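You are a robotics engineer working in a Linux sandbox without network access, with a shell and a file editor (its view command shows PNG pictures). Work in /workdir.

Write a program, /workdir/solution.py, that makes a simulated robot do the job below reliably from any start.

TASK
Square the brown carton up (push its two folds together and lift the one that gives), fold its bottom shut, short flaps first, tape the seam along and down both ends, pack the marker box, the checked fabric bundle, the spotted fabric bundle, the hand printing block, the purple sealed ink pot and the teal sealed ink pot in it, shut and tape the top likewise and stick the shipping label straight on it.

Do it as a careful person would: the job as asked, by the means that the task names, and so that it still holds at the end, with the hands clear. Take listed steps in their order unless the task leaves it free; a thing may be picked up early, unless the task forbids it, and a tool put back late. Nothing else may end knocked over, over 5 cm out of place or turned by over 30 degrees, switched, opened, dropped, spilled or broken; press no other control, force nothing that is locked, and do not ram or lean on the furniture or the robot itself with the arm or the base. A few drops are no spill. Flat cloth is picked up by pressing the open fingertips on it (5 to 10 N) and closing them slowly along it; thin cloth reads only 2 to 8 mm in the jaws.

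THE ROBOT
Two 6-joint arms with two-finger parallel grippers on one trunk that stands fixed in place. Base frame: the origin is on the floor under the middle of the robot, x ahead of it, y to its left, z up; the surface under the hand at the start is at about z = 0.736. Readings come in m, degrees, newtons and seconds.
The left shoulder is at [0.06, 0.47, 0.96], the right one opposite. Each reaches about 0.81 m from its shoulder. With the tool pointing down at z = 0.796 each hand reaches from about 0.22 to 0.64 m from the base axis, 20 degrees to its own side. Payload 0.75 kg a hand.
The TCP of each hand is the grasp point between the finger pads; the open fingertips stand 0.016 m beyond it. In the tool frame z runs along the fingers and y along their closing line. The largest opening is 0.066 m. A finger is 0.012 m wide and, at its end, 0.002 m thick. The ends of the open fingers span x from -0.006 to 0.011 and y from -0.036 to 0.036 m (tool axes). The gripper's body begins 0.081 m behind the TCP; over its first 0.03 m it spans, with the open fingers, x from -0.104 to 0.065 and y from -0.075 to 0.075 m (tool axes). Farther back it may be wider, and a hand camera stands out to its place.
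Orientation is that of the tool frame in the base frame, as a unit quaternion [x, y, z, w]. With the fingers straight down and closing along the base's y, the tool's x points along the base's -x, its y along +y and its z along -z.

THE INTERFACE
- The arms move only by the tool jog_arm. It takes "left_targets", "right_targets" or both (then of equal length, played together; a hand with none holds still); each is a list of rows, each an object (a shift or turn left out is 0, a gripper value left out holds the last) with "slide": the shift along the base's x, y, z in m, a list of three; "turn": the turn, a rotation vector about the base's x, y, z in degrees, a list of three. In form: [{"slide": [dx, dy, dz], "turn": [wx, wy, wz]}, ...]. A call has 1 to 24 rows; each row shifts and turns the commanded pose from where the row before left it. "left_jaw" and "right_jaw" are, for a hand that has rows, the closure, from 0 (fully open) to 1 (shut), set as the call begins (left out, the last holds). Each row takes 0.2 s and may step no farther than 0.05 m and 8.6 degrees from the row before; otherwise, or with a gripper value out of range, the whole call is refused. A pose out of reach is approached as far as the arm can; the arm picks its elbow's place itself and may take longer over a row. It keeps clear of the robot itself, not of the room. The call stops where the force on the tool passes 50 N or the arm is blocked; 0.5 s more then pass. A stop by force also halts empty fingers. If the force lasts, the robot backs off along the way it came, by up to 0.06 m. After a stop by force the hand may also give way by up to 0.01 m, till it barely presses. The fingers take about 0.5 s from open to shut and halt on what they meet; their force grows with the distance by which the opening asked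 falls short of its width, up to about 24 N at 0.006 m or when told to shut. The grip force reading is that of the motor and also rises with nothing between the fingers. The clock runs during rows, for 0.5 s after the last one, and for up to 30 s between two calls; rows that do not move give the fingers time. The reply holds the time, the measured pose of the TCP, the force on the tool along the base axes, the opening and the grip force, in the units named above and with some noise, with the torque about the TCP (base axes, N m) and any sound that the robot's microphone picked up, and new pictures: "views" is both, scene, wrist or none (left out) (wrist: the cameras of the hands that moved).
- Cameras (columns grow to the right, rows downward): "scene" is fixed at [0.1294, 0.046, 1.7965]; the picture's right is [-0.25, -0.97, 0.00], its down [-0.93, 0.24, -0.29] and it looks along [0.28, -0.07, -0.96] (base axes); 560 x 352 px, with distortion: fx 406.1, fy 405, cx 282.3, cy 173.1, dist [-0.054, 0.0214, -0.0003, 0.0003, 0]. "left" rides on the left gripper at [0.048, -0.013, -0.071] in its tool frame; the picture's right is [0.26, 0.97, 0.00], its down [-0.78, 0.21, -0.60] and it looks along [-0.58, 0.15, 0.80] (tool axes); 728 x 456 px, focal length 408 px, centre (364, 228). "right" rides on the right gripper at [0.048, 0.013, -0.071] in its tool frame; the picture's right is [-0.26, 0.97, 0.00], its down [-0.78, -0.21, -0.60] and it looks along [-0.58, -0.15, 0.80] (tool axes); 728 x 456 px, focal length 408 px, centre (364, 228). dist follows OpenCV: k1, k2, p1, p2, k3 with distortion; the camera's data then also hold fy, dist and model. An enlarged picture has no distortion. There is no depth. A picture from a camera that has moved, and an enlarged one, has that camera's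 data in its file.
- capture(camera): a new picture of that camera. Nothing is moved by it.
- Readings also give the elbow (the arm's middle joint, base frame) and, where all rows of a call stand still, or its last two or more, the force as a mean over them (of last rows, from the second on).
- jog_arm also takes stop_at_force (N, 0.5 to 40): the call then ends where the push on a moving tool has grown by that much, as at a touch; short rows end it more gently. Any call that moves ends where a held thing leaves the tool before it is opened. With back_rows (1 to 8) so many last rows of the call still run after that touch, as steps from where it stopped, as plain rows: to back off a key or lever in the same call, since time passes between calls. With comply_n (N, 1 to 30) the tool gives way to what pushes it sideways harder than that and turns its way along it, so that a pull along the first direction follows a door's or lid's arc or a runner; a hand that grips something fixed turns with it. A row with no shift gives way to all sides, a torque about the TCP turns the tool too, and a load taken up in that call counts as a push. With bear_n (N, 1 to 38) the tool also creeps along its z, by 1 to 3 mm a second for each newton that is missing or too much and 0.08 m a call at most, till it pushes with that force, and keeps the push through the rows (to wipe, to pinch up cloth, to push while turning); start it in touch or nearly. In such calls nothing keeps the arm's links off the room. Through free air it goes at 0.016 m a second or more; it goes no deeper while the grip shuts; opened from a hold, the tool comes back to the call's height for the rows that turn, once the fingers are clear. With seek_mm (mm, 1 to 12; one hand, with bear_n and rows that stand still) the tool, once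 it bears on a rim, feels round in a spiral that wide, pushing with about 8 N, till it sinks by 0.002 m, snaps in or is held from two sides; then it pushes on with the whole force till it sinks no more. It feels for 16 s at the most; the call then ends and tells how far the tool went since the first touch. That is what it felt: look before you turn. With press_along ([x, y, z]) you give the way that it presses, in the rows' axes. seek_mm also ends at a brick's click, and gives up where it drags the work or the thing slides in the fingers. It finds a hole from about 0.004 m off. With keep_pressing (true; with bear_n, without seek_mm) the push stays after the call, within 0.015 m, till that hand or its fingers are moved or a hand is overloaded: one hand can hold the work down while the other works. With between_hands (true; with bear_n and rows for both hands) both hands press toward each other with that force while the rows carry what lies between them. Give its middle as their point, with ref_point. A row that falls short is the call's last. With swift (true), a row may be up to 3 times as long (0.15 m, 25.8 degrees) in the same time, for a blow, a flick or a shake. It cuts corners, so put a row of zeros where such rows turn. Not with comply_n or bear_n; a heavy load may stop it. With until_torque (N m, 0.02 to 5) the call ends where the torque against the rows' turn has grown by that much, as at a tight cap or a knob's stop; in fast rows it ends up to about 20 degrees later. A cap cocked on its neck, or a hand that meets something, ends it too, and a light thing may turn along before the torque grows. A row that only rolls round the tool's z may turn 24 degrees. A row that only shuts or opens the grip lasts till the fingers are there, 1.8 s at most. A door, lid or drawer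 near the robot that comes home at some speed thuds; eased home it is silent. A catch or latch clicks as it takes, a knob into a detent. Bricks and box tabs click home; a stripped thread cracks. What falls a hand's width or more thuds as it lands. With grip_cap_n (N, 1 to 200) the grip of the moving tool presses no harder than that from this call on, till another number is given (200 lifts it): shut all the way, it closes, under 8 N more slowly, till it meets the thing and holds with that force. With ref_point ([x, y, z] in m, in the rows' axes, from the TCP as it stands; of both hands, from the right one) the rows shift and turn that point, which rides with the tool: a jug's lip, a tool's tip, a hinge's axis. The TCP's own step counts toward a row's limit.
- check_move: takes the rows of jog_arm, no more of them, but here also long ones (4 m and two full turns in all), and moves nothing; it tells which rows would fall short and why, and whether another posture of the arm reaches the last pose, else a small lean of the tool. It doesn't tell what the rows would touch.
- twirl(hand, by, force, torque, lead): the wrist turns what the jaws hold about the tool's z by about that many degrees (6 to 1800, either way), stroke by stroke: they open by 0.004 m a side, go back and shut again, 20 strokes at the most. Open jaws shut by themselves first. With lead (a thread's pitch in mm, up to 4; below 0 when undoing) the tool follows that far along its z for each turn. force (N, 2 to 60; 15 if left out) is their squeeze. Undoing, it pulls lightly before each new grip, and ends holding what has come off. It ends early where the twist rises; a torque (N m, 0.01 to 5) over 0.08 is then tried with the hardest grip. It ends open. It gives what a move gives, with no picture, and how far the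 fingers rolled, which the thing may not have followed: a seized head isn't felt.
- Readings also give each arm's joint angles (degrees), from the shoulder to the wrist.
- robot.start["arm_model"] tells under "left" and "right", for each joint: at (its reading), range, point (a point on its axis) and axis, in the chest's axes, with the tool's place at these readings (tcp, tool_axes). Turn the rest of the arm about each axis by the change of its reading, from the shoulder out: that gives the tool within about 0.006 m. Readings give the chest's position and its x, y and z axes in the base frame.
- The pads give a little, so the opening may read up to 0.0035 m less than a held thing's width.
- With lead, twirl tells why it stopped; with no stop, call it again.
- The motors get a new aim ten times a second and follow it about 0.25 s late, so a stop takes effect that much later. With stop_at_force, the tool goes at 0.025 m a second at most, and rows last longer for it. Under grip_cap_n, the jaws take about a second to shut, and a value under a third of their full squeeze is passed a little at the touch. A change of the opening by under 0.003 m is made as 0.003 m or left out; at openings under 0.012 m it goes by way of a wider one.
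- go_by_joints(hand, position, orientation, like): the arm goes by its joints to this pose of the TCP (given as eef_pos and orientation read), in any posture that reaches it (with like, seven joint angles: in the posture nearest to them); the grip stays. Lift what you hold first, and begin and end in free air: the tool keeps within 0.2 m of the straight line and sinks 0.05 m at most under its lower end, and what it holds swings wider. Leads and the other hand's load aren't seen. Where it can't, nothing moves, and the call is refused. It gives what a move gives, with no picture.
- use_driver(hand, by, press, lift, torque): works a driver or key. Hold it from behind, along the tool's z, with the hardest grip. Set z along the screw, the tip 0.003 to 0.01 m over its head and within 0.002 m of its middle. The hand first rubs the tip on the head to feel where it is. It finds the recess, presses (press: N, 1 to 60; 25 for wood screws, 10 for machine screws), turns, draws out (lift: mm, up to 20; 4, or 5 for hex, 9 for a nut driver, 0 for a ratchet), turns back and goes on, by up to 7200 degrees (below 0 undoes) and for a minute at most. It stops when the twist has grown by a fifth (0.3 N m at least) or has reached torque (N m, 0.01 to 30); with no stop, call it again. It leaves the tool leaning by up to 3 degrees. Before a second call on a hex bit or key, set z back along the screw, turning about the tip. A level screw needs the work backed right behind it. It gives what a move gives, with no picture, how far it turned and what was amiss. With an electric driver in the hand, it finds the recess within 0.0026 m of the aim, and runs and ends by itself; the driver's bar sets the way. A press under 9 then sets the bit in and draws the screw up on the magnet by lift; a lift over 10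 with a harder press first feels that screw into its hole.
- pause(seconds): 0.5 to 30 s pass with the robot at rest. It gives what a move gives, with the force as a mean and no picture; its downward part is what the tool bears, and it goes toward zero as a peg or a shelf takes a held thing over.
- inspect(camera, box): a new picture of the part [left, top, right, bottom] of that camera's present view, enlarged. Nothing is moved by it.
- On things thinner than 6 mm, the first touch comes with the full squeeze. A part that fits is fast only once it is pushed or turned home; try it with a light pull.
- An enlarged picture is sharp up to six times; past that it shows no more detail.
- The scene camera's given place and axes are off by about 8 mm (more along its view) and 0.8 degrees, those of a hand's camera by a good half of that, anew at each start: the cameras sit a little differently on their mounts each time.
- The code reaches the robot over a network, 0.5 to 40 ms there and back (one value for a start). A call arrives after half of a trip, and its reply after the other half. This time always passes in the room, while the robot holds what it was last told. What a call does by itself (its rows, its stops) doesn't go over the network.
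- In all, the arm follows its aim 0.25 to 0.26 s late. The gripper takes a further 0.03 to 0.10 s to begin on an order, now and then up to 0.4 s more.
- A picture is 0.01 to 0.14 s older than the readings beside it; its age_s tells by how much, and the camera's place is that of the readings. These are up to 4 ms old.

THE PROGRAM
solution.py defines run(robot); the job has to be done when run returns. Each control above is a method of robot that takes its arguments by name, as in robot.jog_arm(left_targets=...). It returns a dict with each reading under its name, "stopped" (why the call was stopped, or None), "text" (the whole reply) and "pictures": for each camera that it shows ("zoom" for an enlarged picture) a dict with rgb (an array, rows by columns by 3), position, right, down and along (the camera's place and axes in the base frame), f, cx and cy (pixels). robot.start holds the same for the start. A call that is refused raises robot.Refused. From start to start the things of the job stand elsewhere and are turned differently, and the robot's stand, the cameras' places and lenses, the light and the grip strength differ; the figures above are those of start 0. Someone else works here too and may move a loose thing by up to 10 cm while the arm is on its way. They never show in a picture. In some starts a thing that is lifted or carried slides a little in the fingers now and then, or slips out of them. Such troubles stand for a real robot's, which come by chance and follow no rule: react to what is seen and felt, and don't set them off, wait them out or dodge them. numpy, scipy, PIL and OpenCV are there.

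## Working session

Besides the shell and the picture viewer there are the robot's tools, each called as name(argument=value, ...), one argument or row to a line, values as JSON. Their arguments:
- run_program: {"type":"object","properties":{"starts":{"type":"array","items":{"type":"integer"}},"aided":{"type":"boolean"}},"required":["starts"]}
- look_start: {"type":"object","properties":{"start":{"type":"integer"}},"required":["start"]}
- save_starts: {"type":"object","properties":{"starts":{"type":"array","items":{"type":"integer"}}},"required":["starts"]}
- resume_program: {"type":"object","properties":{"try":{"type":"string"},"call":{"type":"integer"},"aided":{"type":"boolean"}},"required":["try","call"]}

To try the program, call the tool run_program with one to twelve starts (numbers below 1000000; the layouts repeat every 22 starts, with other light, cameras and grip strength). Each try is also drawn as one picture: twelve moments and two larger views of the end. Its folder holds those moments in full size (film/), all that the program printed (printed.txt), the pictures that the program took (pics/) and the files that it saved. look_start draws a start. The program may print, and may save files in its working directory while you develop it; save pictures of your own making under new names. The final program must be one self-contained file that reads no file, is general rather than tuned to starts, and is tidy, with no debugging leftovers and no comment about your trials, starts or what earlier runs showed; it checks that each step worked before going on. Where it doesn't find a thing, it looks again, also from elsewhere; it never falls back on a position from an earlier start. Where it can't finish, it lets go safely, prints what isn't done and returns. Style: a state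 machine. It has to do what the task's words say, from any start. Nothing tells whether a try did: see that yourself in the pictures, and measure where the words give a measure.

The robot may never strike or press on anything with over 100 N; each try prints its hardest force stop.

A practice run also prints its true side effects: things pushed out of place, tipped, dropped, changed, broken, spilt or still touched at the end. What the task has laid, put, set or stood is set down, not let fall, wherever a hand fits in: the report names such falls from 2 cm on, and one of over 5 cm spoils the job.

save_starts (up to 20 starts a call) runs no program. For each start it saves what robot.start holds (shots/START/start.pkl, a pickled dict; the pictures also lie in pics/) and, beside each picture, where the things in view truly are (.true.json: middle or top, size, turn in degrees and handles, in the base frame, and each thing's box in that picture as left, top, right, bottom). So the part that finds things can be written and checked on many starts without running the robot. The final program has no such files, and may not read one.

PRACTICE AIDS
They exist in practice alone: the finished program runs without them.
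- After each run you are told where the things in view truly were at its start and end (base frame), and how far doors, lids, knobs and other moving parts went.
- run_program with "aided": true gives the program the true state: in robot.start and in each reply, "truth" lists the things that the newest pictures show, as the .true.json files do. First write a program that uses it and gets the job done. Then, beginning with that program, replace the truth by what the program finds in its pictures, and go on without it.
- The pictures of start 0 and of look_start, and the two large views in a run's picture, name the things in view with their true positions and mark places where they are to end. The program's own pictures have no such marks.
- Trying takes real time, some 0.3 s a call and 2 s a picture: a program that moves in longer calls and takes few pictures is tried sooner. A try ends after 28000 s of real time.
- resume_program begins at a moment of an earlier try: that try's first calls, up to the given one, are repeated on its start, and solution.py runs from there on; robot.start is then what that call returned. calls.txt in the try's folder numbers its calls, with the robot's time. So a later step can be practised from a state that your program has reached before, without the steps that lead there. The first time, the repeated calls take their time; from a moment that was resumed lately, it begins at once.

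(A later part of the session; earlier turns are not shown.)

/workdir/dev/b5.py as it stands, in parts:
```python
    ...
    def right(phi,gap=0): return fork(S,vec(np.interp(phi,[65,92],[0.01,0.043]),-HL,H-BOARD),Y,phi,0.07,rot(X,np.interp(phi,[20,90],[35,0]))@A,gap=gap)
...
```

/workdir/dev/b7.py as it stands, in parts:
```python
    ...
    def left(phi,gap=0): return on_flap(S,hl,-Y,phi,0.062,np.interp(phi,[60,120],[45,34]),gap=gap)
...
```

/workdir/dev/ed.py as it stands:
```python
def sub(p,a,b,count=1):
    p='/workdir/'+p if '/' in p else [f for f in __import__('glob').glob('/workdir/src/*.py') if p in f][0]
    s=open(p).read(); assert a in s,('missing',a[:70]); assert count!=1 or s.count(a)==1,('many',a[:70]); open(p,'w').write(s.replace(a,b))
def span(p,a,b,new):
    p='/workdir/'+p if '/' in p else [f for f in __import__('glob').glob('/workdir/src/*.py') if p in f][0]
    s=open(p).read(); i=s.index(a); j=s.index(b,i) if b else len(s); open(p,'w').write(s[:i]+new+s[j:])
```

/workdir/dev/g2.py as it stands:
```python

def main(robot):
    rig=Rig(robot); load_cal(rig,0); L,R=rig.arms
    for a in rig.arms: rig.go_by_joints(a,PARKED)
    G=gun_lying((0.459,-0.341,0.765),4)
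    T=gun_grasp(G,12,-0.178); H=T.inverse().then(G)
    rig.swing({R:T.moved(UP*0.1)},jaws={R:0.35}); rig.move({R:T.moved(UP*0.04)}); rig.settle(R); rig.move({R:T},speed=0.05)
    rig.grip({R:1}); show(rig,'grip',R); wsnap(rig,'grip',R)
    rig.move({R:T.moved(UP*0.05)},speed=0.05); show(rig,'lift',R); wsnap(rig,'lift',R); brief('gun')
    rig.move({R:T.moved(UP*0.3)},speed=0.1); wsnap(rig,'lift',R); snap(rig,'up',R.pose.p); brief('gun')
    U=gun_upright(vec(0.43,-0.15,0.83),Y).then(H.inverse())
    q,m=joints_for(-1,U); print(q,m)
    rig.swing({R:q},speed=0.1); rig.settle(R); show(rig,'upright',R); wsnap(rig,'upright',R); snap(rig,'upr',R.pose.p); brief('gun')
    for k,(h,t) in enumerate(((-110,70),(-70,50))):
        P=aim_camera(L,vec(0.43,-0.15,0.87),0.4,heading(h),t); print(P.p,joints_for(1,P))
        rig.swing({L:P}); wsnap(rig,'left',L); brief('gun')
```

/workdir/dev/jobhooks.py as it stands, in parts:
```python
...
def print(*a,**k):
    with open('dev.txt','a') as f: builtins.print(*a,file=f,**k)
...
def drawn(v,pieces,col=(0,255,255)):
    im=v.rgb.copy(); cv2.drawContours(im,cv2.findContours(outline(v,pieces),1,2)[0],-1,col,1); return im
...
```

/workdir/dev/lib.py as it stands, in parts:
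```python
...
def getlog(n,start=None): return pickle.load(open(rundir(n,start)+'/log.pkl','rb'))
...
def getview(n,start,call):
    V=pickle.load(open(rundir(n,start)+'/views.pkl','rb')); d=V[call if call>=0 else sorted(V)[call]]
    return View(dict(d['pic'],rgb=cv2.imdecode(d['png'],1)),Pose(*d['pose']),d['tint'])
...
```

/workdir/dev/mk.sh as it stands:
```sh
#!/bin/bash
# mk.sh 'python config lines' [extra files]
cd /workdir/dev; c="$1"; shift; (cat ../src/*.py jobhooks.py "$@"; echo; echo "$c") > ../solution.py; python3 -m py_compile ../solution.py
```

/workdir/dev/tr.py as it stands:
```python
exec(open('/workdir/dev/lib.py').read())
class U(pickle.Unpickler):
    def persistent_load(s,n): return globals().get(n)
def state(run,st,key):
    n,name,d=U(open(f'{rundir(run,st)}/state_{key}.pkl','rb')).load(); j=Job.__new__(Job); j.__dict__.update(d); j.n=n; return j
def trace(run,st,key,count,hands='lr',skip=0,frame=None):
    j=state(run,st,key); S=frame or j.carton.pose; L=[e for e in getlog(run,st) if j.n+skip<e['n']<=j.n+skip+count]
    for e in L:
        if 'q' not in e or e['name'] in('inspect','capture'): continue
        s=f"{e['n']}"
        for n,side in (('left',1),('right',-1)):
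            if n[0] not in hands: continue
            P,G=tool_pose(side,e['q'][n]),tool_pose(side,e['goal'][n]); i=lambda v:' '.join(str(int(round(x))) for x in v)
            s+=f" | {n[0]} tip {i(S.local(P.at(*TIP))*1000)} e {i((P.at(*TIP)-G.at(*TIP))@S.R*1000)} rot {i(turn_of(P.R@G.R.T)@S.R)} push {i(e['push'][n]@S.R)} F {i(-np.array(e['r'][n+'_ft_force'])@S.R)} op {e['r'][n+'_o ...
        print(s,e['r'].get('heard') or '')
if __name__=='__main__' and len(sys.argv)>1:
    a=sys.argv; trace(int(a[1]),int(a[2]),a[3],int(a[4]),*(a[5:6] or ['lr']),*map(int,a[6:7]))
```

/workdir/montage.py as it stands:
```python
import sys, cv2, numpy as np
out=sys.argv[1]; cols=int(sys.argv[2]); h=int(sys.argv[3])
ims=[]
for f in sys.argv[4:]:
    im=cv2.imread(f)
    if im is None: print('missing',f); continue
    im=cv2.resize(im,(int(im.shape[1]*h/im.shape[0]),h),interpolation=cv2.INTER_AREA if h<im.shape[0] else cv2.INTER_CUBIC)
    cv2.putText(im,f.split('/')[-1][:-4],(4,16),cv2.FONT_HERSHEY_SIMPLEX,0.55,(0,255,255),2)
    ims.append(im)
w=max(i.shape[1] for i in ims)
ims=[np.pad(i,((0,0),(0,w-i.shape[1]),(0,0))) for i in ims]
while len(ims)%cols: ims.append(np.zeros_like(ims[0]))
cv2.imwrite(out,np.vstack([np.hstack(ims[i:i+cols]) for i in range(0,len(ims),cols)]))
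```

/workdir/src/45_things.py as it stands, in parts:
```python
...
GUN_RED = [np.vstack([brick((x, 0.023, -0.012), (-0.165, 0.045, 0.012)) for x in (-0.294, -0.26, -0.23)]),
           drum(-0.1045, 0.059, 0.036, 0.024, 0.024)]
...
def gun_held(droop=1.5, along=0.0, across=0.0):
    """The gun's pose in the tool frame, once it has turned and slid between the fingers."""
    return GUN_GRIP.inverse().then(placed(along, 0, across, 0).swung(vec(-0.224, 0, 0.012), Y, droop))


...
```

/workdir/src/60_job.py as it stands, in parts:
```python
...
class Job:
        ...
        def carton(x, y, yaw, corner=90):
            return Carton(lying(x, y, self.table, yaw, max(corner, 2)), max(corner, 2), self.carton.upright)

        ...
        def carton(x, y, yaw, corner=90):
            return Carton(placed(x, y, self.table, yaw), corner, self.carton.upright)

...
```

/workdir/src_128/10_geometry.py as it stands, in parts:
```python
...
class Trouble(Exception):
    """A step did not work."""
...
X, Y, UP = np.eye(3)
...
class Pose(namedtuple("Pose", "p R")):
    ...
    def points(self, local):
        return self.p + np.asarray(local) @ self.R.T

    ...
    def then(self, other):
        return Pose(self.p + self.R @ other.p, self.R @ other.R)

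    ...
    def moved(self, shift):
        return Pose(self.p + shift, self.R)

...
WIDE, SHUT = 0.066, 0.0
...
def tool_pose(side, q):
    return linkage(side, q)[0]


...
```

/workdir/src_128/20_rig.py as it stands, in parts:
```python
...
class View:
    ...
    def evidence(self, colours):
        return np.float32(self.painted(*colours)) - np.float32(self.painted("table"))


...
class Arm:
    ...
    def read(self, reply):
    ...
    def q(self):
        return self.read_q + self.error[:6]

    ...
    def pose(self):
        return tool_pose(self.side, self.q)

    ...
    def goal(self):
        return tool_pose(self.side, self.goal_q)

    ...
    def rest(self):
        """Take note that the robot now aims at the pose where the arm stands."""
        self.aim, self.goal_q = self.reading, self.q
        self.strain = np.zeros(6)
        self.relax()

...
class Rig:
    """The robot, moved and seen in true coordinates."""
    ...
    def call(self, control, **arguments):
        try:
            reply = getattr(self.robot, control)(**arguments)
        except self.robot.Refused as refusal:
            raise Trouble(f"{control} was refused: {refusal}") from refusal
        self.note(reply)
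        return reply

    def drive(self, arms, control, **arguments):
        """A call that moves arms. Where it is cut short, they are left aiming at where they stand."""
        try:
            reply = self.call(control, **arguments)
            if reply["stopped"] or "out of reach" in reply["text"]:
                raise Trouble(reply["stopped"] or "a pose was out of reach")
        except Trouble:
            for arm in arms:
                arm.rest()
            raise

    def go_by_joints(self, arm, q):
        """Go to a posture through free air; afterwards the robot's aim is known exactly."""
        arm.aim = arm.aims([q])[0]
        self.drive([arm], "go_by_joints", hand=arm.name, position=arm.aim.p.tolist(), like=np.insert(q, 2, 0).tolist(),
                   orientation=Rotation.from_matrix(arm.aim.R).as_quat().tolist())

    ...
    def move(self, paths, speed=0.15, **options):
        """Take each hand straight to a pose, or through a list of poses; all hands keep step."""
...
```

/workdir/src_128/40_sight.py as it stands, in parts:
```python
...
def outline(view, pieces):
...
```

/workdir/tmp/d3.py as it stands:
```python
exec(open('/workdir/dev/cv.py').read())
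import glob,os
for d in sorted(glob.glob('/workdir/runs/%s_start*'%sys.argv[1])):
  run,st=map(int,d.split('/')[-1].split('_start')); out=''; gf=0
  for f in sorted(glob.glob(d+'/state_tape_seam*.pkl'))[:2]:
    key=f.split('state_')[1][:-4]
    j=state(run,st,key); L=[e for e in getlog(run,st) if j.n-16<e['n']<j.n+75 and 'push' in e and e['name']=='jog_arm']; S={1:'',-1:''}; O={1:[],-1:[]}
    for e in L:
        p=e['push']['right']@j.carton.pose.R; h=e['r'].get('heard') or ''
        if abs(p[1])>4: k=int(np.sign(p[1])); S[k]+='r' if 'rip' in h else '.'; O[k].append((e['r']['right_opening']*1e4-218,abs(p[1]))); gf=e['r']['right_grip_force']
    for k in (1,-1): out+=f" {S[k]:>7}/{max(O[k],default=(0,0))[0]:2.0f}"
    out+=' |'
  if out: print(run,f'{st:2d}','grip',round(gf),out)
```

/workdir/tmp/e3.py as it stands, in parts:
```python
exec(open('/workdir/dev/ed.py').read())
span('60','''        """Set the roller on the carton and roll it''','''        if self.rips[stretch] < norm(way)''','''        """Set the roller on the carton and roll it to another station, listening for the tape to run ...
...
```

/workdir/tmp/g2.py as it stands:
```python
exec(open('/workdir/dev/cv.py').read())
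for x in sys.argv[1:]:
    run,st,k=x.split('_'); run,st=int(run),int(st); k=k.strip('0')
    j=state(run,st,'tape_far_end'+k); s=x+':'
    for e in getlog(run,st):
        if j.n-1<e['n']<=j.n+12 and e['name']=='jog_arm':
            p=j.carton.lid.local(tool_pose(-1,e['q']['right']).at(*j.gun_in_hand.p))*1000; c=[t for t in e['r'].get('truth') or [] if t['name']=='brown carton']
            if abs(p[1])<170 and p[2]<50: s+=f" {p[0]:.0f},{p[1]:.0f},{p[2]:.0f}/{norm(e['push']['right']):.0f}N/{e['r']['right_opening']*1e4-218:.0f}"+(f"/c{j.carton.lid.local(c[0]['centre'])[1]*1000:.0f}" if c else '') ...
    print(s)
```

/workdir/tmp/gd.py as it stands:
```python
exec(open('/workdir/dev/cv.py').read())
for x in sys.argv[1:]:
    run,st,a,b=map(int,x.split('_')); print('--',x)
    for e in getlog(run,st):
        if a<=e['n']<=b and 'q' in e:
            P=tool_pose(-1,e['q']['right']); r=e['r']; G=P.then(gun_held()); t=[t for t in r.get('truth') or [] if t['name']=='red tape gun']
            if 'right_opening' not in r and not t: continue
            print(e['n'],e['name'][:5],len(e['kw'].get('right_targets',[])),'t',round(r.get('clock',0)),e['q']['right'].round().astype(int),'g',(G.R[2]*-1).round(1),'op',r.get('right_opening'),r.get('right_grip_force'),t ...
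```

resume_program(
  try="128_start15",
  call=221,
  aided=true,
)

```text
start 15: the program ran to its end; ended at 476 s after 117 calls; force stops 0; side effects: none; picture: runs/130_start15/film.png
truly, at the start (base frame, m): brown carton middle [0.468, 0.003, 0.737], turned -96.0 degrees; marker box middle [0.664, 0.209, 0.745], turned -100.0 degrees; brown carton inside top [0.423, 0.007, 0.823], turned -96.0 degrees; checked fabric bundle middle [0.417, 0.299, 0.751], turned -91.0 degrees; spotted fabric bundle middle [0.561, 0.285, 0.751], turned -91.0 degrees; hand printing block middle [0.561, 0.184, 0.756], turned -88.0 degrees; sealed ink pot middle [0.382, 0.202, 0.755], turned -76.0 degrees; sealed ink pot middle [0.472, 0.193, 0.755], turned -76.0 degrees; shipping label middle [0.41, -0.534, 0.81], turned -96.0 degrees; brown carton back bottom flap middle [0.358, -0.157, 0.747], turned to 0.0 degrees (shut 90.0, open 0.0); brown carton front bottom flap middle [0.374, 0.012, 0.737], turned to 0.0 degrees (shut 90.0, open 0.0); brown carton left bottom flap middle [0.382, 0.046, 0.744], turned to 0.0 degrees (shut 90.0, open 0.0); brown carton back wall middle [0.451, -0.166, 0.747], turned to 178.0 degrees (shut 90.0, open 0.0); brown carton left wall middle [0.471, 0.038, 0.744], turned to 2.0 degrees (shut 90.0, open 0.0); brown carton back top flap middle [0.545, -0.176, 0.747], turned to 0.0 degrees (shut 90.0, open 0.0); brown carton front top flap middle [0.561, -0.007, 0.737], turned to 0.0 degrees (shut 90.0, open 0.0)
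truly, at the end (base frame, m): brown carton middle [0.413, -0.138, 0.871], turned -29.0 degrees; marker box middle [0.664, 0.209, 0.745], turned -100.0 degrees; brown carton inside top [0.455, -0.062, 0.916], turned -29.0 degrees; checked fabric bundle middle [0.417, 0.299, 0.751], turned -91.0 degrees; spotted fabric bundle middle [0.561, 0.285, 0.751], turned -91.0 degrees; hand printing block middle [0.561, 0.184, 0.756], turned -88.0 degrees; sealed ink pot middle [0.382, 0.202, 0.755], turned -76.0 degrees; sealed ink pot middle [0.472, 0.193, 0.755], turned -76.0 degrees; shipping label middle [0.41, -0.534, 0.81], turned -96.0 degrees; label feeder middle [0.436, -0.537, 0.772], turned -96.0 degrees; red tape gun middle [0.46, -0.385, 0.764], turned 3.0 degrees
truly, parts that move: brown carton back bottom flap turns from 90 (shut) to 0 (open) degrees: 0 at the start, -8.8 to 90.3 on the way, 89.6 at the end; brown carton front bottom flap turns from 90 (shut) to 0 (open) degrees: 0 at the start, -3.1 to 90.3 on the way, 89.4 at the end; brown carton left bottom flap turns from 90 (shut) to 0 (open) degrees: 0 at the start, 0 to 93.1 on the way, 89.7 at the end; brown carton back wall turns from 90 (shut) to 0 (open) degrees: 178 at the start, 45 to 178 on the way, 90.8 at the end; brown carton left wall turns from 90 (shut) to 0 (open) degrees: 2 at the start, 2 to 135 on the way, 89.2 at the end; brown carton back top flap turns from 90 (shut) to 0 (open) degrees: 0 at the start, -0.5 to 1.7 on the way, -0 at the end; brown carton front top flap turns from 90 (shut) to 0 (open) degrees: 0 at the start, -2 to 3 on the way, 0.8 at the end; brown carton left top flap turns from 90 (shut) to 0 (open) degrees: 0 at the start, -1.3 to 0.2 on the way, -1.2 at the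 end
```

resume_program(
  try="128_start18",
  call=784,
  aided=true,
)

```text
start 18: the program ran to its end; ended at 1288 s after 88 calls; force stops 0; side effects: none; picture: runs/131_start18/film.png
truly, at the start (base frame, m): brown carton middle [0.445, 0.008, 0.736], turned -95.0 degrees; marker box middle [0.64, 0.216, 0.744], turned -99.0 degrees; brown carton inside top [0.401, 0.012, 0.822], turned -95.0 degrees; checked fabric bundle middle [0.392, 0.304, 0.75], turned -90.0 degrees; spotted fabric bundle middle [0.536, 0.291, 0.75], turned -90.0 degrees; hand printing block middle [0.537, 0.191, 0.755], turned -87.0 degrees; sealed ink pot middle [0.358, 0.207, 0.754], turned -75.0 degrees; sealed ink pot middle [0.448, 0.199, 0.754], turned -75.0 degrees; shipping label middle [0.39, -0.529, 0.809], turned -95.0 degrees; brown carton back bottom flap middle [0.336, -0.152, 0.745], turned to 0.0 degrees (shut 90.0, open 0.0); brown carton front bottom flap middle [0.352, 0.017, 0.736], turned to 0.0 degrees (shut 90.0, open 0.0); brown carton left bottom flap middle [0.359, 0.052, 0.742], turned to 0.0 degrees (shut 90.0, open 0.0); brown carton back wall middle [0.429, -0.161, 0.745], turned to 178.0 degrees (shut 90.0, open 0.0); brown carton left wall middle [0.448, 0.043, 0.742], turned to 2.0 degrees (shut 90.0, open 0.0); brown carton back top flap middle [0.523, -0.169, 0.745], turned to 0.0 degrees (shut 90.0, open 0.0); brown carton front top flap middle [0.539, 0.0, 0.736], turned to 0.0 degrees (shut 90.0, open 0.0)
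truly, at the end (base frame, m): brown carton middle [0.453, 0.033, 0.786], turned -37.0 degrees; marker box middle [0.461, -0.046, 0.751], turned -32.0 degrees; brown carton inside top [0.401, -0.036, 0.742], turned -37.0 degrees; checked fabric bundle middle [0.375, 0.026, 0.757], turned -128.0 degrees; spotted fabric bundle middle [0.325, -0.027, 0.757], turned -127.0 degrees; hand printing block middle [0.44, -0.109, 0.762], turned -47.0 degrees; sealed ink pot middle [0.389, -0.081, 0.758], turned -33.0 degrees; sealed ink pot middle [0.458, -0.034, 0.781], turned -52.0 degrees; shipping label middle [0.39, -0.529, 0.809], turned -95.0 degrees; red tape gun middle [0.545, -0.397, 0.78], turned -28.0 degrees; label feeder middle [0.416, -0.531, 0.771], turned -95.0 degrees; brown carton right wall middle [0.5, -0.111, 0.786], turned to 88.6 degrees (shut 90.0, open 0.0); brown carton right top flap middle [0.465, -0.086, 0.833], turned to 90.0 degrees (shut 90.0, open 0.0); brown carton back wall middle [0.352, -0.108, 0.786], turned to 91.4 degrees (shut 90.0, open 0.0); brown carton back top flap middle [0.378, -0.073, 0.837], turned to 89.9 degrees (shut 90.0, open 0.0); zigzag fabric bolt middle [0.626, -0.642, 0.759], turned -3.0 degrees
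truly, parts that move: brown carton back bottom flap turns from 90 (shut) to 0 (open) degrees: 0 at the start, -8.9 to 90.3 on the way, 90 at the end; brown carton front bottom flap turns from 90 (shut) to 0 (open) degrees: 0 at the start, -1.4 to 90.3 on the way, 90 at the end; brown carton left bottom flap turns from 90 (shut) to 0 (open) degrees: 0 at the start, 0 to 91.8 on the way, 89.7 at the end; brown carton back wall turns from 90 (shut) to 0 (open) degrees: 178 at the start, 45 to 178 on the way, 91.4 at the end; brown carton left wall turns from 90 (shut) to 0 (open) degrees: 2 at the start, 2 to 135 on the way, 88.6 at the end; brown carton back top flap turns from 90 (shut) to 0 (open) degrees: 0 at the start, -1.1 to 90.3 on the way, 89.9 at the end; brown carton front top flap turns from 90 (shut) to 0 (open) degrees: 0 at the start, -10.7 to 90.3 on the way, 90.3 at the end; brown carton left top flap turns from 90 (shut) to 0 (open) degrees: 0 at the start, -1.1 to 90.7 on the way, 90 at the end
```

```bash
cd /workdir; cut -c1-150 runs/130_start15/dev.txt; cut -c1-150 runs/131_start18/dev.txt; python3 tmp/d3.py '13[01]'; python3 tmp/g2.py 130_15_0 131_18_2
```

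```text
('128_start15', 'take_gun1')
== 221 take_gun1 t=322 k=0.68
    tape g scene [-4. -0.] 0 hand [-9.  1.] 0 sh 0.73
   slip 1 red [-4.7 -7.2  3.7]
== 237 tape_near_end t=343 k=0.68
   slip 2 tape [ 2.1  0.7 -0.4]
   gun err [1. 1. 3.] 88
   near end rips 2 snaps 0 calls 8 [   2. -120.   -8.]
== 253 tape_seam t=363 k=0.68
   near half rips 8 snaps 0 calls 21 [ 5. 12. 20.]
      lid l lag [-6. -3. -8.]
   far half rips 6 snaps 0 calls 14 [ -1. 116.  16.]
== 300 tape_far_end t=415 k=0.68
   far end rips 1 snaps 0 calls 12 [ -1. 106. -36.]
       
== 317 put_gun_back t=436 k=0.68
== 333 check_tape t=468 k=0.68
      card 0.99 table 0.004   334  seen [ 0.457 -0.062] 61 th 90/None err [ 2. -0.  1.] -0.2 t90 
      contrast 0.38 0.56
      contrast 0.04 0.48
      contrast 0.12 0.13
== 338 turn_straight t=476 k=0.68
end 338
('128_start18', 'take_gun2')
== 784 take_gun2 t=1166 k=0.68
    tape g scene [-4. -2.] 1 hand [-8. -2.] 1 sh 0.80
   slip 1 red [10.6  5.4 -3.9]
== 799 tape_near_end2 t=1186 k=0.68
   slip 1 tape [-1.2 -0.9  0. ]
   gun err [0. 1. 1.] 83
   near end rips 3 snaps 0 calls 10 [   4. -110.   -6.]
== 815 tape_seam2 t=1208 k=0.68
   near half rips 14 snaps 0 calls 15 [-1. 13. 17.]
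      lid l lag [ 1. -2.  2.]
   far half rips 10 snaps 0 calls 12 [  3. 113.  15.]
== 854 tape_far_end2 t=1252 k=0.68
   far end rips 2 snaps 0 calls 8 [ -1. 142. -40.]
       
== 867 put_gun_back2 t=1272 k=0.68
872 STOPPED stopped in row 10 (right hand): the held thing left the tool; the commanded pose is now the measured
872 NOTE heard: thud
put_gun_back: stopped in row 10 (right hand): the held thing left the tool; the commanded pose is now the measured one
== 872 review_flaps2 t=1288 k=0.68
end 872
130 15 grip 22    r...r/11 .....r../ 8 |
131 18 grip 26   ..r.r./21    r..r/ 3 |
130_15_0: -1,116,16/6N/8/c3RIP -2,145,0/0N/8/c3 -1,150,-14/0N/8/c2 -1,146,-14/0N/8/c1 1,145,-17/0N/8/c1 -1,144,-16/0N/8/c-0 2,108,-12/5N/8/c-46 1,108,-11/6N/8/c-46 1,108,-11/7N/8/c-46 1,107,-10/8N/8/c-48 1,107,-10/9N/8/c-48 -0,107,-18/9N/8/c-48RIP -1,106,-27/9N/8/c-48
131_18_2: 3,113,15/6N/3/c1RIP -1,144,-7/0N/3/c1 -2,148,-21/0N/3/c1 -2,144,-20/0N/3/c1 0,145,-17/0N/3/c1 0,144,-17/0N/3/c1 -1,142,-16/5N/3/c1RIP -0,142,-24/5N/3/c1 -1,142,-32/5N/3/c1 -1,142,-40/5N/3/c1RIP -1,143,-40/2N/3/c0SNAP 1,149,29/0N/3/c0
```

```bash
cd /workdir; python3 dev/tr.py 130 15 tape_seam 10 l 18 | cut -c1-120; python3 dev/tr.py 130 15 tape_far_end 12 l | cut -c1-120; ls runs/130_start15 | grep png; python3 - <<'E'
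exec(open('/workdir/dev/cv.py').read())
for r,s in ((130,15),(128,5),(128,4)):
    j=state(r,s,'tape_far_end'); print(j.left.q.round(), j.left.goal_q.round(), j.left.error[:6].round(1), j.carton.pose.p, j.left.table,j.table)
E
grep -h "lid l lag" runs/128_start*/dev.txt | awk '{print $NF}' | tr '\n' ' '
```

```text
272 | l tip 7 49 193 e 7 -1 0 rot 0 0 1 push 0 -1 -16 F 4 6 -2 op 35.5 
273 | l tip 7 49 193 e 7 -1 0 rot 0 0 1 push 0 -1 -16 F 3 6 -3 op 35.5 rip
274 | l tip 7 49 193 e 7 -1 0 rot 0 0 1 push 0 -1 -16 F 4 5 -2 op 35.5 
275 | l tip 3 40 231 e 3 -10 27 rot -3 1 0 push 0 0 0 F 0 0 7 op 35.5 
276 | l tip 31 60 258 e -27 30 51 rot 2 1 36 push 0 0 0 F -2 -12 4 op 0.0 
277 | l tip 62 22 235 e 4 -8 28 rot -1 4 0 push 0 0 0 F 0 -16 2 op 0.0 
278 | l tip 61 21 222 e 3 -9 30 rot -1 4 0 push 0 0 0 F 0 2 -5 op 0.0 
279 | l tip 64 27 200 e 6 -3 8 rot 1 2 0 push 0 0 -15 F 0 0 -3 op 0.0 
280 | l tip 64 27 200 e 6 -3 8 rot 1 2 0 push 0 0 -15 F 1 1 -3 op 0.0 rip
281 | l tip 64 27 199 e 6 -3 7 rot 1 2 0 push 0 0 -15 F 1 0 -2 op 0.0 
301 | l tip 65 28 195 e 7 -2 3 rot 2 2 -1 push 0 0 -15 F 1 -5 0 op 0.0 
302 | l tip 65 28 195 e 7 -2 3 rot 2 2 -1 push 0 0 -15 F 1 -5 0 op 0.0 
303 | l tip 65 28 195 e 7 -2 3 rot 2 2 -1 push 0 0 -15 F 0 -5 -1 op 0.0 
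304 | l tip 65 28 195 e 7 -2 3 rot 2 2 -1 push 0 0 -15 F 0 -4 0 op 0.0 
305 | l tip 65 28 195 e 7 -2 3 rot 2 2 -1 push 0 0 -15 F 1 -5 0 op 0.0 
306 | l tip 65 30 193 e 7 0 1 rot 2 2 -1 push 0 3 -18 F 0 1 -4 op 0.0 
307 | l tip 65 30 193 e 7 0 1 rot 2 2 -1 push 0 4 -19 F 0 2 -5 op 0.0 
308 | l tip 65 30 193 e 7 0 1 rot 2 2 -1 push 0 4 -19 F 0 5 -5 op 0.0 
309 | l tip 66 30 193 e 8 0 1 rot 2 2 -1 push 0 5 -20 F 0 1 -5 op 0.0 
310 | l tip 66 30 193 e 8 0 1 rot 2 2 -1 push 0 5 -20 F -1 12 -10 op 0.0 
311 | l tip 66 30 193 e 8 0 1 rot 2 2 -1 push 0 5 -20 F -2 13 -9 op 0.0 rip
312 | l tip 66 30 193 e 8 0 1 rot 2 2 -1 push 0 5 -20 F -1 14 -10 op 0.0 
film.png
s317_tape_far_end.png
[ 37.  33.  74.  45.  59. -78.] [ 39.  32.  76.  43.  55. -78.] [-0.8 -0.1  0.1  1.4  0.2 -2.2] [ 0.4192 -0.0467  0.7358] 0.7354480708020069 0.7357723563711177
[ 39.  34.  73.  43.  58. -81.] [ 39.  34.  73.  44.  59. -81.] [ 0.   0.4 -0.1  0.9 -0.5  4.8] [ 0.4146 -0.0484  0.7315] 0.7313619205178817 0.7315117225101129
[ 39.  34.  73.  44.  57. -80.] [ 39.  34.  73.  44.  57. -80.] [-0.2  0.3 -0.2  0.8  1.   0.3] [ 0.4126 -0.0536  0.7298] 0.7300687035174486 0.7298022349609854
2.] -0.] 4.] 3.] 3.] 4.] 4.] 0.] -2.] 2.] 0.] 3.] 0.] 5.] 2.] 2.] 1.] -8.] -7.] -0.] -0.] -0.] 2.] -1.] 3.] 1.] 2.] 0.] 4.] 2.] 2.] 2.] 2.] 2.] 2.] 2.] -0.] 4.] 2.] 3.] 0.] 5.] 3.] 2.] 0.] 4.] 2.] 2.] 0.] 3.] 2.] 2.] 0.] 4.] 2.] 2.] -1.] 3.] 1.] 
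```

```bash
cd /workdir; python3 dev/tr.py 128 15 take_gun 14 l 10 | cut -c1-100; echo; python3 dev/tr.py 128 18 take_gun3 16 l 9 | cut -c1-100; grep -h STOPPED runs/1[012]*/dev.txt | cut -c1-100 | sort -k6 | awk '{$1="";$6="";print}' | uniq -c
```

```text
209 | l tip 7 50 191 e 8 0 -2 rot 0 0 1 push 0 0 -15 F -3 1 -14 op 35.9 
210 | l tip 7 50 192 e 7 0 -2 rot 0 0 1 push 0 0 -15 F -1 -1 -14 op 35.9 
211 | l tip 7 50 192 e 7 0 -1 rot 0 0 1 push 0 0 -15 F -2 -4 -1 op 35.9 
212 | l tip 7 50 192 e 7 0 -1 rot 0 0 1 push 0 0 -15 F -1 -3 -2 op 35.9 
213 | l tip 7 50 192 e 7 0 -1 rot 0 0 1 push 0 0 -15 F -2 -3 -1 op 35.9 
214 | l tip 7 50 192 e 7 0 -1 rot 0 0 1 push 0 0 -15 F -1 -3 0 op 35.9 
215 | l tip 7 50 192 e 7 0 -1 rot 0 0 1 push 0 0 -15 F -2 -4 0 op 35.9 
216 | l tip 7 50 192 e 7 0 -1 rot 0 0 1 push 0 0 -15 F -2 -4 -1 op 35.9 
217 | l tip 7 50 192 e 7 0 -1 rot 0 0 1 push 0 0 -15 F -2 -3 -1 op 35.9 
218 | l tip 7 50 192 e 7 0 -1 rot 0 0 1 push 0 0 -15 F -2 -3 -1 op 35.9 
219 | l tip 7 50 192 e 7 0 -1 rot 0 0 1 push 0 0 -15 F -2 -4 0 op 35.9 
220 | l tip 7 50 192 e 7 0 -1 rot 0 0 1 push 0 0 -15 F -2 -3 -1 op 35.9 

919 | l tip 57 32 108 e -1 2 -2 rot 0 0 0 push 0 0 -15 F 0 -4 -15 op 0.0 
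920 | l tip 58 32 108 e 0 2 -2 rot 0 0 0 push 0 0 -15 F 0 -6 -1 op 0.0 
921 | l tip 57 32 108 e -1 2 -2 rot 0 0 0 push 0 0 -15 F 0 -6 -2 op 0.0 
922 | l tip 57 32 108 e -1 2 -2 rot 0 0 0 push 0 0 -15 F 0 -6 -2 op 0.0 
923 | l tip 57 32 108 e -1 2 -2 rot 0 0 0 push 0 0 -15 F 0 -5 -2 op 0.0 
924 | l tip 57 32 108 e -1 2 -2 rot 0 0 0 push 0 0 -15 F 0 -6 -1 op 0.0 
925 | l tip 57 32 108 e -1 2 -2 rot 0 0 0 push 0 0 -15 F 0 -6 -2 op 0.0 
926 | l tip 57 32 108 e -1 2 -2 rot 0 0 0 push 0 0 -15 F 0 -6 -1 op 0.0 
927 | l tip 57 32 108 e -1 2 -2 rot 0 0 0 push 0 0 -15 F 0 -5 -2 op 0.0 
928 | l tip 57 32 108 e -1 2 -2 rot 0 0 0 push 0 0 -15 F 0 -5 -1 op 0.0 
929 | l tip 55 25 124 e -3 -5 14 rot -1 1 0 push 0 0 0 F 0 2 6 op 0.0 
930 | l tip 54 24 125 e -4 -6 15 rot -2 1 1 push 0 0 0 F 0 4 6 op 16.0 
931 | l tip 89 41 188 e -3 -9 23 rot -2 1 1 push 0 0 0 F -1 13 3 op 16.0 
932 | l tip 89 41 358 e -4 -9 28 rot -3 1 0 push 0 0 0 F 2 -5 6 op 16.0 
933 | l tip 324 473 372 e -3 -10 23 rot -1 -3 -1 push 0 0 0 F -4 4 -3 op 16.0 
      1  STOPPED stopped in row  (left hand): the arm was blocked (hand on something outside); the comman
      2  STOPPED stopped in row  (left hand): the force on the tool passed its limit at 50 N (the readin
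      1  STOPPED stopped in row  (left hand): the force on the tool passed its limit at 50 N (the reading
      1  STOPPED stopped in row  (left hand): the force on the tool passed its limit at 51 N (the readin
      1  STOPPED stopped in row  (left hand): the force on the tool passed its limit at 61 N (the readin
      1  STOPPED stopped in row  (left hand): the force on the tool passed its limit at 63 N (the reading
      2  STOPPED stopped in row  (left hand): the held thing left the tool; the commanded pose is now th
      1  STOPPED stopped in row  (right hand): the force on the tool passed its limit at 50 N (the readi
      1  STOPPED stopped in row  (right hand): the force on the tool passed its limit at 54 N (the readi
      1  STOPPED stopped in row  (right hand): the force on the tool passed its limit at 51 N (the read
      1  STOPPED stopped in row  (right hand): the force on the tool passed its limit at 55 N (the read
      1  STOPPED stopped in row  (right hand): the force on the tool passed its limit at 58 N (the read
      1  STOPPED stopped in row  (right hand): the force on the tool passed its limit at 59 N (the read
      2  STOPPED stopped in row  (right hand): the held thing left the tool; the commanded pose is now
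      1  STOPPED stopped in row  (left hand): the held thing left the tool; the commanded pose is now th
      1  STOPPED stopped in row  (right hand): the force on the tool passed its limit at 50 N (the readi
      1  STOPPED stopped in row  (right hand): the held thing left the tool; the commanded pose is now t
      1  STOPPED stopped in row  (left hand): the force on the tool passed its limit at 59 N (the readin
      3  STOPPED stopped in row  (right hand): the held thing left the tool; the commanded pose is now t
      1  STOPPED stopped in row  (left hand): the force on the tool passed its limit at 55 N (the readin
      1  STOPPED stopped in row  (right hand): the force on the tool passed its limit at 55 N (the readi
```

```bash
cd /workdir; cat > tmp/e.py <<'E'
exec(open('/workdir/dev/ed.py').read())
span('20','    def drive(','    def go_by_joints','''    def drive(self, arms, control, **arguments):
        """A call that moves arms. If it fails, they are left aiming at where they stand; after a stop, both are."""
        try:
            reply = self.call(control, **arguments)
            if reply["stopped"]:
                arms = self.arms
                raise Trouble(reply["stopped"])
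            if "out of reach" in reply["text"]:
                raise Trouble("a pose was out of reach")
        except Trouble:
            for arm in arms:
                arm.rest()
            raise

''')
E
python3 tmp/e.py; python3 tmp/gd.py 131_18_795_803 131_18_813_816  131_18_852_854 131_18_864_872 128_18_734_746 128_5_320_345| cut -c1-130
```

```text
-- 131_18_795_803
795 jog_a 10 t 1179 [ 21  28 145  26 -36  -4] g [ 0. -0. -1.] op 0.0449 0.1 [-2 -3  4] 6 1  
796 jog_a 3 t 1180 [ 21  28 144  27 -37  -5] g [ 0. -0. -1.] op 0.0218 25.3 [-3 -1  2] 6 1  
797 jog_a 6 t 1182 [ 21  16 146  36 -26 -16] g [ 0.  0. -1.] op 0.0218 25.5 [-2 -2  2] 4 3  
798 captu 0 t 0 [ 21  16 146  36 -26 -16] g [ 0.  0. -1.] op None None [-2 -2  2] 4 3  
799 jog_a 16 t 1186 [ 20 -19 132  36 -26 -15] g [-0.7 -0.3 -0.7] op 0.0218 26.1 [-2  0  5] 52 46  
800 jog_a 14 t 1190 [ 23  -2 107  34 -12  41] g [-0.1 -1.  -0.3] op 0.0218 25.8 [-1  1  6] 75 74  
801 go_by 0 t 1191 [ 23  -1 107  32  12  42] g [ 0.2 -0.9 -0.5] op 0.0218 25.6 [-3  2  3] 63 63  
802 jog_a 22 t 1196 [ 26  30  62  25  49 144] g [ 1.  0. -0.] op 0.0218 26.3 [0 1 5] 83 89  
803 inspe 0 t 0 [ 26  30  62  25  49 144] g [ 1.  0. -0.] op None None [0 1 5] 83 89  
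-- 131_18_813_816
813 jog_a 2 t 1206 [ 27  24  82  41  38 133] g [1.  0.1 0. ] op 0.0237 25.9 [0 6 3] 88 92 rip 
814 jog_a 2 t 1206 [ 27  24  81  40  39 135] g [1.  0.1 0. ] op 0.0239 26.0 [-1  5  3] 88 92  
815 jog_a 3 t 1208 [ 25  23  77  36  43 137] g [1.  0.1 0. ] op 0.0223 25.9 [3 2 3] 90 92  
816 jog_a 3 t 1209 [ 27  21  80  37  42 138] g [1.  0.1 0. ] op 0.0223 25.5 [3 2 2] 90 93  
-- 131_18_852_854
852 jog_a 2 t 1250 [ 69  16  87 143 -36  31] g [ 1.  -0.2  0. ] op 0.0221 25.2 [4 1 2] 88 93 rip 
853 jog_a 2 t 1252 [ 70  16  87 142 -37  33] g [ 1.  -0.2  0.1] op 0.0221 24.8 [4 1 2] 88 93  
854 jog_a 2 t 1252 [ 71  17  86 141 -38  35] g [ 1.  -0.2  0.1] op 0.0221 25.0 [4 1 2] 87 93 rip 
-- 131_18_864_872
864 jog_a 8 t 1267 [ 88  35  76 115 -57  49] g [ 0.8 -0.6  0. ] op 0.0221 25.2 [4 0 3] 89 92 snap 
865 jog_a 12 t 1270 [ 82  25  74 130 -54  38] g [ 0.9 -0.4  0. ] op 0.0221 25.8 [4 1 2] 88 92  
866 jog_a 7 t 1272 [ 67  13  75 152 -49  18] g [ 1.  -0.3  0. ] op 0.0221 25.4 [3 0 3] 87 92  
867 inspe 0 t 0 [ 67  13  75 152 -49  18] g [ 1.  -0.3  0. ] op None None [3 0 3] 87 92  
868 jog_a 0 t 1274 [ 67  13  75 152 -49  18] g [ 1.  -0.3  0. ] op 0.0221 25.5 [4 0 3] 87 92  
869 jog_a 0 t 1278 [ 67  13  75 152 -49  18] g [ 1.  -0.3  0. ] op 0.0221 25.5 [4 0 3] 87 92  
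870 jog_a 14 t 1281 [ 43  -4 105  91 -38   2] g [ 0.1 -1.  -0.2] op 0.0221 26.0 [2 1 6] 82 81  
871 jog_a 13 t 1284 [ 20 -22 135  32 -27 -14] g [-0.7 -0.3 -0.7] op 0.0221 25.2 [2 0 6] 54 48  
872 jog_a 16 t 1288 [ 20  -1 142  31 -28 -13] g [-0.3 -0.1 -0.9] op 0.0 19.1 [ -11  -64 -178] 90 20 thud row 10 
-- 128_18_734_746
734 jog_a 7 t 1084 [ 66  14  73 155 -51  14] g [ 1.  -0.3  0. ] op 0.0221 25.7 [ 6 -2 -2] 86 90  
735 inspe 0 t 0 [ 66  14  73 155 -51  14] g [ 1.  -0.3  0. ] op None None [ 6 -2 -2] 86 90  
736 jog_a 0 t 1086 [ 66  14  73 155 -51  14] g [ 1.  -0.3  0. ] op 0.0221 26.4 [ 6 -1 -2] 86 90  
737 jog_a 0 t 1091 [ 66  14  73 155 -51  14] g [ 1.  -0.3  0. ] op 0.0221 25.9 [ 6 -1 -2] 86 90  
738 jog_a 14 t 1094 [ 43  -4 105  91 -39   2] g [ 0.1 -1.  -0.2] op 0.0221 26.1 [ 4 -1 -1] 81 81  
739 jog_a 13 t 1097 [ 21 -21 134  34 -27 -15] g [-0.7 -0.3 -0.7] op 0.0221 26.2 [ 3 -1  0] 52 48  
740 jog_a 16 t 1101 [ 20  15 149  31 -27 -13] g [ 0.  0. -1.] op 0.0218 25.7 [ 2 -2 -4] 2 2  
741 jog_a 1 t 1102 [ 21  15 148  33 -28 -14] g [ 0.  0. -1.] op 0.0218 26.1 [ 2 -3 -3] 2 2  
742 jog_a 1 t 1103 [ 20  15 148  31 -28 -13] g [ 0.  0. -1.] op 0.0218 25.9 [ 2 -2 -3] 3 2  
743 jog_a 4 t 1104 [ 20  21 148  26 -33  -7] g [ 0. -0. -1.] op 0.0218 26.1 [ 2 -3 -4] 3 2  
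744 jog_a 8 t 1106 [ 20  26 147  23 -38  -3] g [ 0. -0. -1.] op 0.0218 26.2 [ 3 -3 -3] 3 1  
745 jog_a 3 t 1108 [ 20  26 147  23 -38  -3] g [ 0. -0. -1.] op 0.0449 0.0 [ 3 -3 -3] 4 1  
746 jog_a 4 t 1110 [ 20  13 148  33 -27 -14] g [ 0. -0. -1.] op 0.0449 0.0 [  3  -1 -54] 0 1  
-- 128_5_320_345
320 jog_a 1 t 466 [ 22  19 140  34 -24 -17] g [ 0.  0. -1.] op 0.022 21.7 [3 3 4] 6 1  
321 jog_a 1 t 466 [ 22  19 140  34 -24 -17] g [ 0. -0. -1.] op 0.022 21.4 [3 3 4] 6 2  
322 jog_a 4 t 468 [ 22  24 139  29 -28 -12] g [ 0. -0. -1.] op 0.022 21.4 [4 3 4] 5 2  
323 jog_a 8 t 470 [ 23  29 139  27 -31  -8] g [ 0. -0. -1.] op 0.022 21.7 [3 3 4] 5 2  
324 jog_a 3 t 471 [ 23  29 139  26 -32  -7] g [ 0. -0. -1.] op 0.0448 0.1 [2 2 1] 5 1  
325 jog_a 4 t 472 [ 22  17 140  36 -23 -19] g [ 0. -0. -1.] op 0.0448 0.1 [  3   1 -53] 0 1  
326 jog_a 8 t 475 [ 23  -9 133  37 -24 -19] g [-0.5 -0.2 -0.8] op 0.0448 0.1 [-198  -78 -244] 0 34  
327 jog_a 2 t 476 [ 15 -14 129  29 -12 -18] g [-0.5 -0.1 -0.9] op 0.0448 0.0 [-211  -31 -279] 0 31  
328 go_by 0 t 477 [ 15 -14 129  27  12 -17] g [-0.2 -0.2 -1. ] op 0.0448 0.0 [ -56  -71 -261] 0 14  
329 jog_a 11 t 480 [-14 -32 112   0  99 -14] g [ 0.7  0.  -0.7] op 0.0448 0.1 [] [] 44  
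331 jog_a 15 t 484 [ 22  28  73  15  75 -78] g [ 0.5  0.  -0.9] op 0.066 0.1 [] [] 30  
334 jog_a 15 t 487 [-15 -32 112   0 100 -15] g [ 0.7  0.  -0.7] op 0.066 0.1 [] [] 45  
336 jog_a 3 t 489 [-15 -32 112   0 100 -15] g [ 0.7  0.  -0.7] op 0.066 0.0 [] [] 45  
337 jog_a 20 t 493 [  15   22   91   58   73 -108] g [-0.2  0.  -1. ] op 0.066 0.1 [] [] 10  
339 jog_a 6 t 495 [  16   33   97   65   64 -123] g [-0.2  0.  -1. ] op 0.066 0.1 [] [] 10  
340 jog_a 4 t 496 [  19   33   97   66   62 -122] g [-0.2 -0.  -1. ] op 0.066 0.2 [] [] 10  
341 jog_a 1 t 497 [  19   33   98   67   62 -122] g [-0.2 -0.  -1. ] op 0.066 0.0 [] [] 11  
342 jog_a 3 t 498 [  19   28  107   72   57 -125] g [-0.2  0.  -1. ] op 0.066 0.0 [] [] 11  
343 jog_a 3 t 500 [  20   24  115   78   52 -129] g [-0.2  0.  -1. ] op 0.066 0.1 [] [] 11  
344 jog_a 3 t 501 [  21   20  123   85   48 -132] g [-0.2 -0.  -1. ] op 0.066 0.0 [] [] 10  
345 jog_a 3 t 502 [  23   16  131   95   44 -137] g [-0.2 -0.  -1. ] op 0.066 0.1 [] [] 11  
```

```bash
cd /workdir; cat > dev/x.py <<'E'
_grip=Rig.grip; HIGH=[0.018,0.034]
def _g(self,op,**k):
    if op.get(self.right)==SHUT and HIGH: self.move({self.right:self.right.goal.moved(HIGH.pop()*UP)},speed=0.04)
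    _grip(self,op,**k)
Rig.grip=_g
E
dev/mk.sh "SNAPS=('tape_far_end',); RESUME=('128_start15','take_gun'); STOP='turn_straight'" x.py
```

```text
(no output)
```

resume_program(
  try="128_start15",
  call=198,
  aided=true,
)

```text
start 15: the program ran to its end; ended at 504 s after 156 calls; force stops 0; side effects: none; picture: runs/132_start15/film.png
truly, at the start (base frame, m): brown carton middle [0.468, 0.003, 0.737], turned -96.0 degrees; marker box middle [0.664, 0.209, 0.745], turned -100.0 degrees; brown carton inside top [0.423, 0.007, 0.823], turned -96.0 degrees; checked fabric bundle middle [0.417, 0.299, 0.751], turned -91.0 degrees; spotted fabric bundle middle [0.561, 0.285, 0.751], turned -91.0 degrees; hand printing block middle [0.561, 0.184, 0.756], turned -88.0 degrees; sealed ink pot middle [0.382, 0.202, 0.755], turned -76.0 degrees; sealed ink pot middle [0.472, 0.193, 0.755], turned -76.0 degrees; shipping label middle [0.41, -0.534, 0.81], turned -96.0 degrees; brown carton back bottom flap middle [0.358, -0.157, 0.747], turned to 0.0 degrees (shut 90.0, open 0.0); brown carton front bottom flap middle [0.374, 0.012, 0.737], turned to 0.0 degrees (shut 90.0, open 0.0); brown carton left bottom flap middle [0.382, 0.046, 0.744], turned to 0.0 degrees (shut 90.0, open 0.0); brown carton back wall middle [0.451, -0.166, 0.747], turned to 178.0 degrees (shut 90.0, open 0.0); brown carton left wall middle [0.471, 0.038, 0.744], turned to 2.0 degrees (shut 90.0, open 0.0); brown carton back top flap middle [0.545, -0.176, 0.747], turned to 0.0 degrees (shut 90.0, open 0.0); brown carton front top flap middle [0.561, -0.007, 0.737], turned to 0.0 degrees (shut 90.0, open 0.0)
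truly, at the end (base frame, m): brown carton middle [0.362, -0.108, 0.871], turned -35.0 degrees; marker box middle [0.664, 0.209, 0.745], turned -100.0 degrees; brown carton inside top [0.412, -0.037, 0.916], turned -35.0 degrees; checked fabric bundle middle [0.417, 0.299, 0.751], turned -91.0 degrees; spotted fabric bundle middle [0.561, 0.285, 0.751], turned -91.0 degrees; hand printing block middle [0.561, 0.184, 0.756], turned -88.0 degrees; sealed ink pot middle [0.382, 0.202, 0.755], turned -76.0 degrees; sealed ink pot middle [0.472, 0.193, 0.755], turned -76.0 degrees; shipping label middle [0.41, -0.534, 0.81], turned -96.0 degrees; label feeder middle [0.436, -0.537, 0.772], turned -96.0 degrees; red tape gun middle [0.46, -0.385, 0.764], turned 3.0 degrees
truly, parts that move: brown carton back bottom flap turns from 90 (shut) to 0 (open) degrees: 0 at the start, -8.8 to 90.3 on the way, 90.3 at the end; brown carton front bottom flap turns from 90 (shut) to 0 (open) degrees: 0 at the start, -3.1 to 90.3 on the way, 90.2 at the end; brown carton left bottom flap turns from 90 (shut) to 0 (open) degrees: 0 at the start, 0 to 93.1 on the way, 90 at the end; brown carton back wall turns from 90 (shut) to 0 (open) degrees: 178 at the start, 45 to 178 on the way, 91.4 at the end; brown carton left wall turns from 90 (shut) to 0 (open) degrees: 2 at the start, 2 to 135 on the way, 88.6 at the end; brown carton back top flap turns from 90 (shut) to 0 (open) degrees: 0 at the start, -0.5 to 1.7 on the way, 0.3 at the end; brown carton front top flap turns from 90 (shut) to 0 (open) degrees: 0 at the start, -2 to 3 on the way, 0.9 at the end; brown carton left top flap turns from 90 (shut) to 0 (open) degrees: 0 at the start, -1.3 to 0.2 on the way, -1.2 at the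 end
```

```bash
cd /workdir; cut -c1-150 runs/132_start15/dev.txt | grep -v "card\|site off"; python3 tmp/g2.py 132_15_0; python3 - <<'E'
import pickle
V=pickle.load(open(f'/workdir/runs/132_start15/views.pkl','rb')); print([(k,v['cam'][0]) for k,v in V.items() if v['cam']!='zoom' and k>100])
E
```

```text
== 198 take_gun t=292 k=0.68
    tape g scene [-3.  1.] 1 hand [-3.  1.] 1 sh 0.70
   slip 1 red [  2.5  16.5 -32.4]
take_gun: the tape gun slides in the fingers
== 212 review_flaps t=309 k=0.68
      lid l lag [-4. -6.  2.]
== 222 take_gun1 t=324 k=0.68
    tape g scene [-3.  0.] 1 hand [-6.  0.] 1 sh 0.71
   slip 1 red [  7.9  -4.5 -15.3]
take_gun: the tape gun slides in the fingers
== 239 review_flaps1 t=344 k=0.68
      lid l lag [-4. -6.  2.]
== 249 take_gun2 t=359 k=0.68
    tape g scene [-3.  0.] 1 hand [-7.  0.] 0 sh 0.73
   slip 1 red [16.4 -1.6 -8. ]
== 265 tape_near_end t=379 k=0.68
   slip 2 tape [-2.2 -0.2 -2.1]
   gun err [ 2. -2.  1.] 82
   near end rips 3 snaps 0 calls 9 [   4. -112.   -9.]
== 282 tape_seam t=401 k=0.68
   near half rips 7 snaps 0 calls 14 [ 2. 12. 21.]
      lid l lag [ 0. -1. -0.]
   far half rips 5 snaps 0 calls 14 [  3. 114.  18.]
== 322 tape_far_end t=448 k=0.68
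   far end rips 2 snaps 0 calls 6 [ -1. 143. -41.]
       
== 333 put_gun_back t=465 k=0.68
== 349 check_tape t=496 k=0.68
      contrast 0.26 0.49
      contrast 0.85 0.89
      contrast 0.12 0.12
== 354 turn_straight t=504 k=0.68
end 354
132_15_0: 3,114,18/6N/4/c2RIP -0,143,-2/0N/4/c2 0,147,-16/0N/4/c2 1,145,-15/0N/4/c2 -0,143,-18/5N/4/c3RIP -1,143,-26/5N/4/c3 -1,142,-32/5N/4/c3 -1,143,-41/5N/4/c3RIP -1,143,-42/2N/4/c3SNAP -1,151,26/0N/4/c3
[(205, 'r'), (211, 'r'), (232, 'r'), (238, 'r'), (259, 'r'), (264, 'r'), (271, 'l'), (352, 'l'), (353, 'r')]
```

```bash
cd /workdir; cat > tmp/c.py <<'E'
exec(open('/workdir/dev/cv.py').read())
fs=[]
for run,st,n in ((132,15,211),(132,15,238),(132,15,264),(131,18,798)):
    v=getview(run,st,n); e=[e for e in getlog(run,st) if e['n']==n][0]; P=tool_pose(-1,e['q']['right'])
    im=drawn(v,[P.then(gun_held()).points(p) for p in GUN_RED]); cv2.imwrite(f'/workdir/tmp/v{n}.png',im[:,:,::-1]); fs.append(f'tmp/v{n}.png')
    ev=v.evidence(('red',))-0.4
    print(n,[int(np.vdot(ev,outline(v,[P.then(gun_held(1.5,0,-s)).points(p) for p in GUN_RED]))/1000) for s in np.arange(-0.005,0.05,0.005)])
import os; os.system('python3 montage.py tmp/m.png 2 300 '+' '.join(fs))
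E
python3 tmp/c.py
```

```text
211 [-77, -66, -51, -42, -33, -23, -9, 0, 2, 0, -1]
238 [-32, -10, 3, 12, 21, 17, 12, 9, 7, 6, 5]
264 [12, 33, 47, 51, 44, 33, 24, 17, 14, 12, 10]
798 [-12, 8, 20, 41, 34, 25, 18, 11, 7, 4, 1]
```

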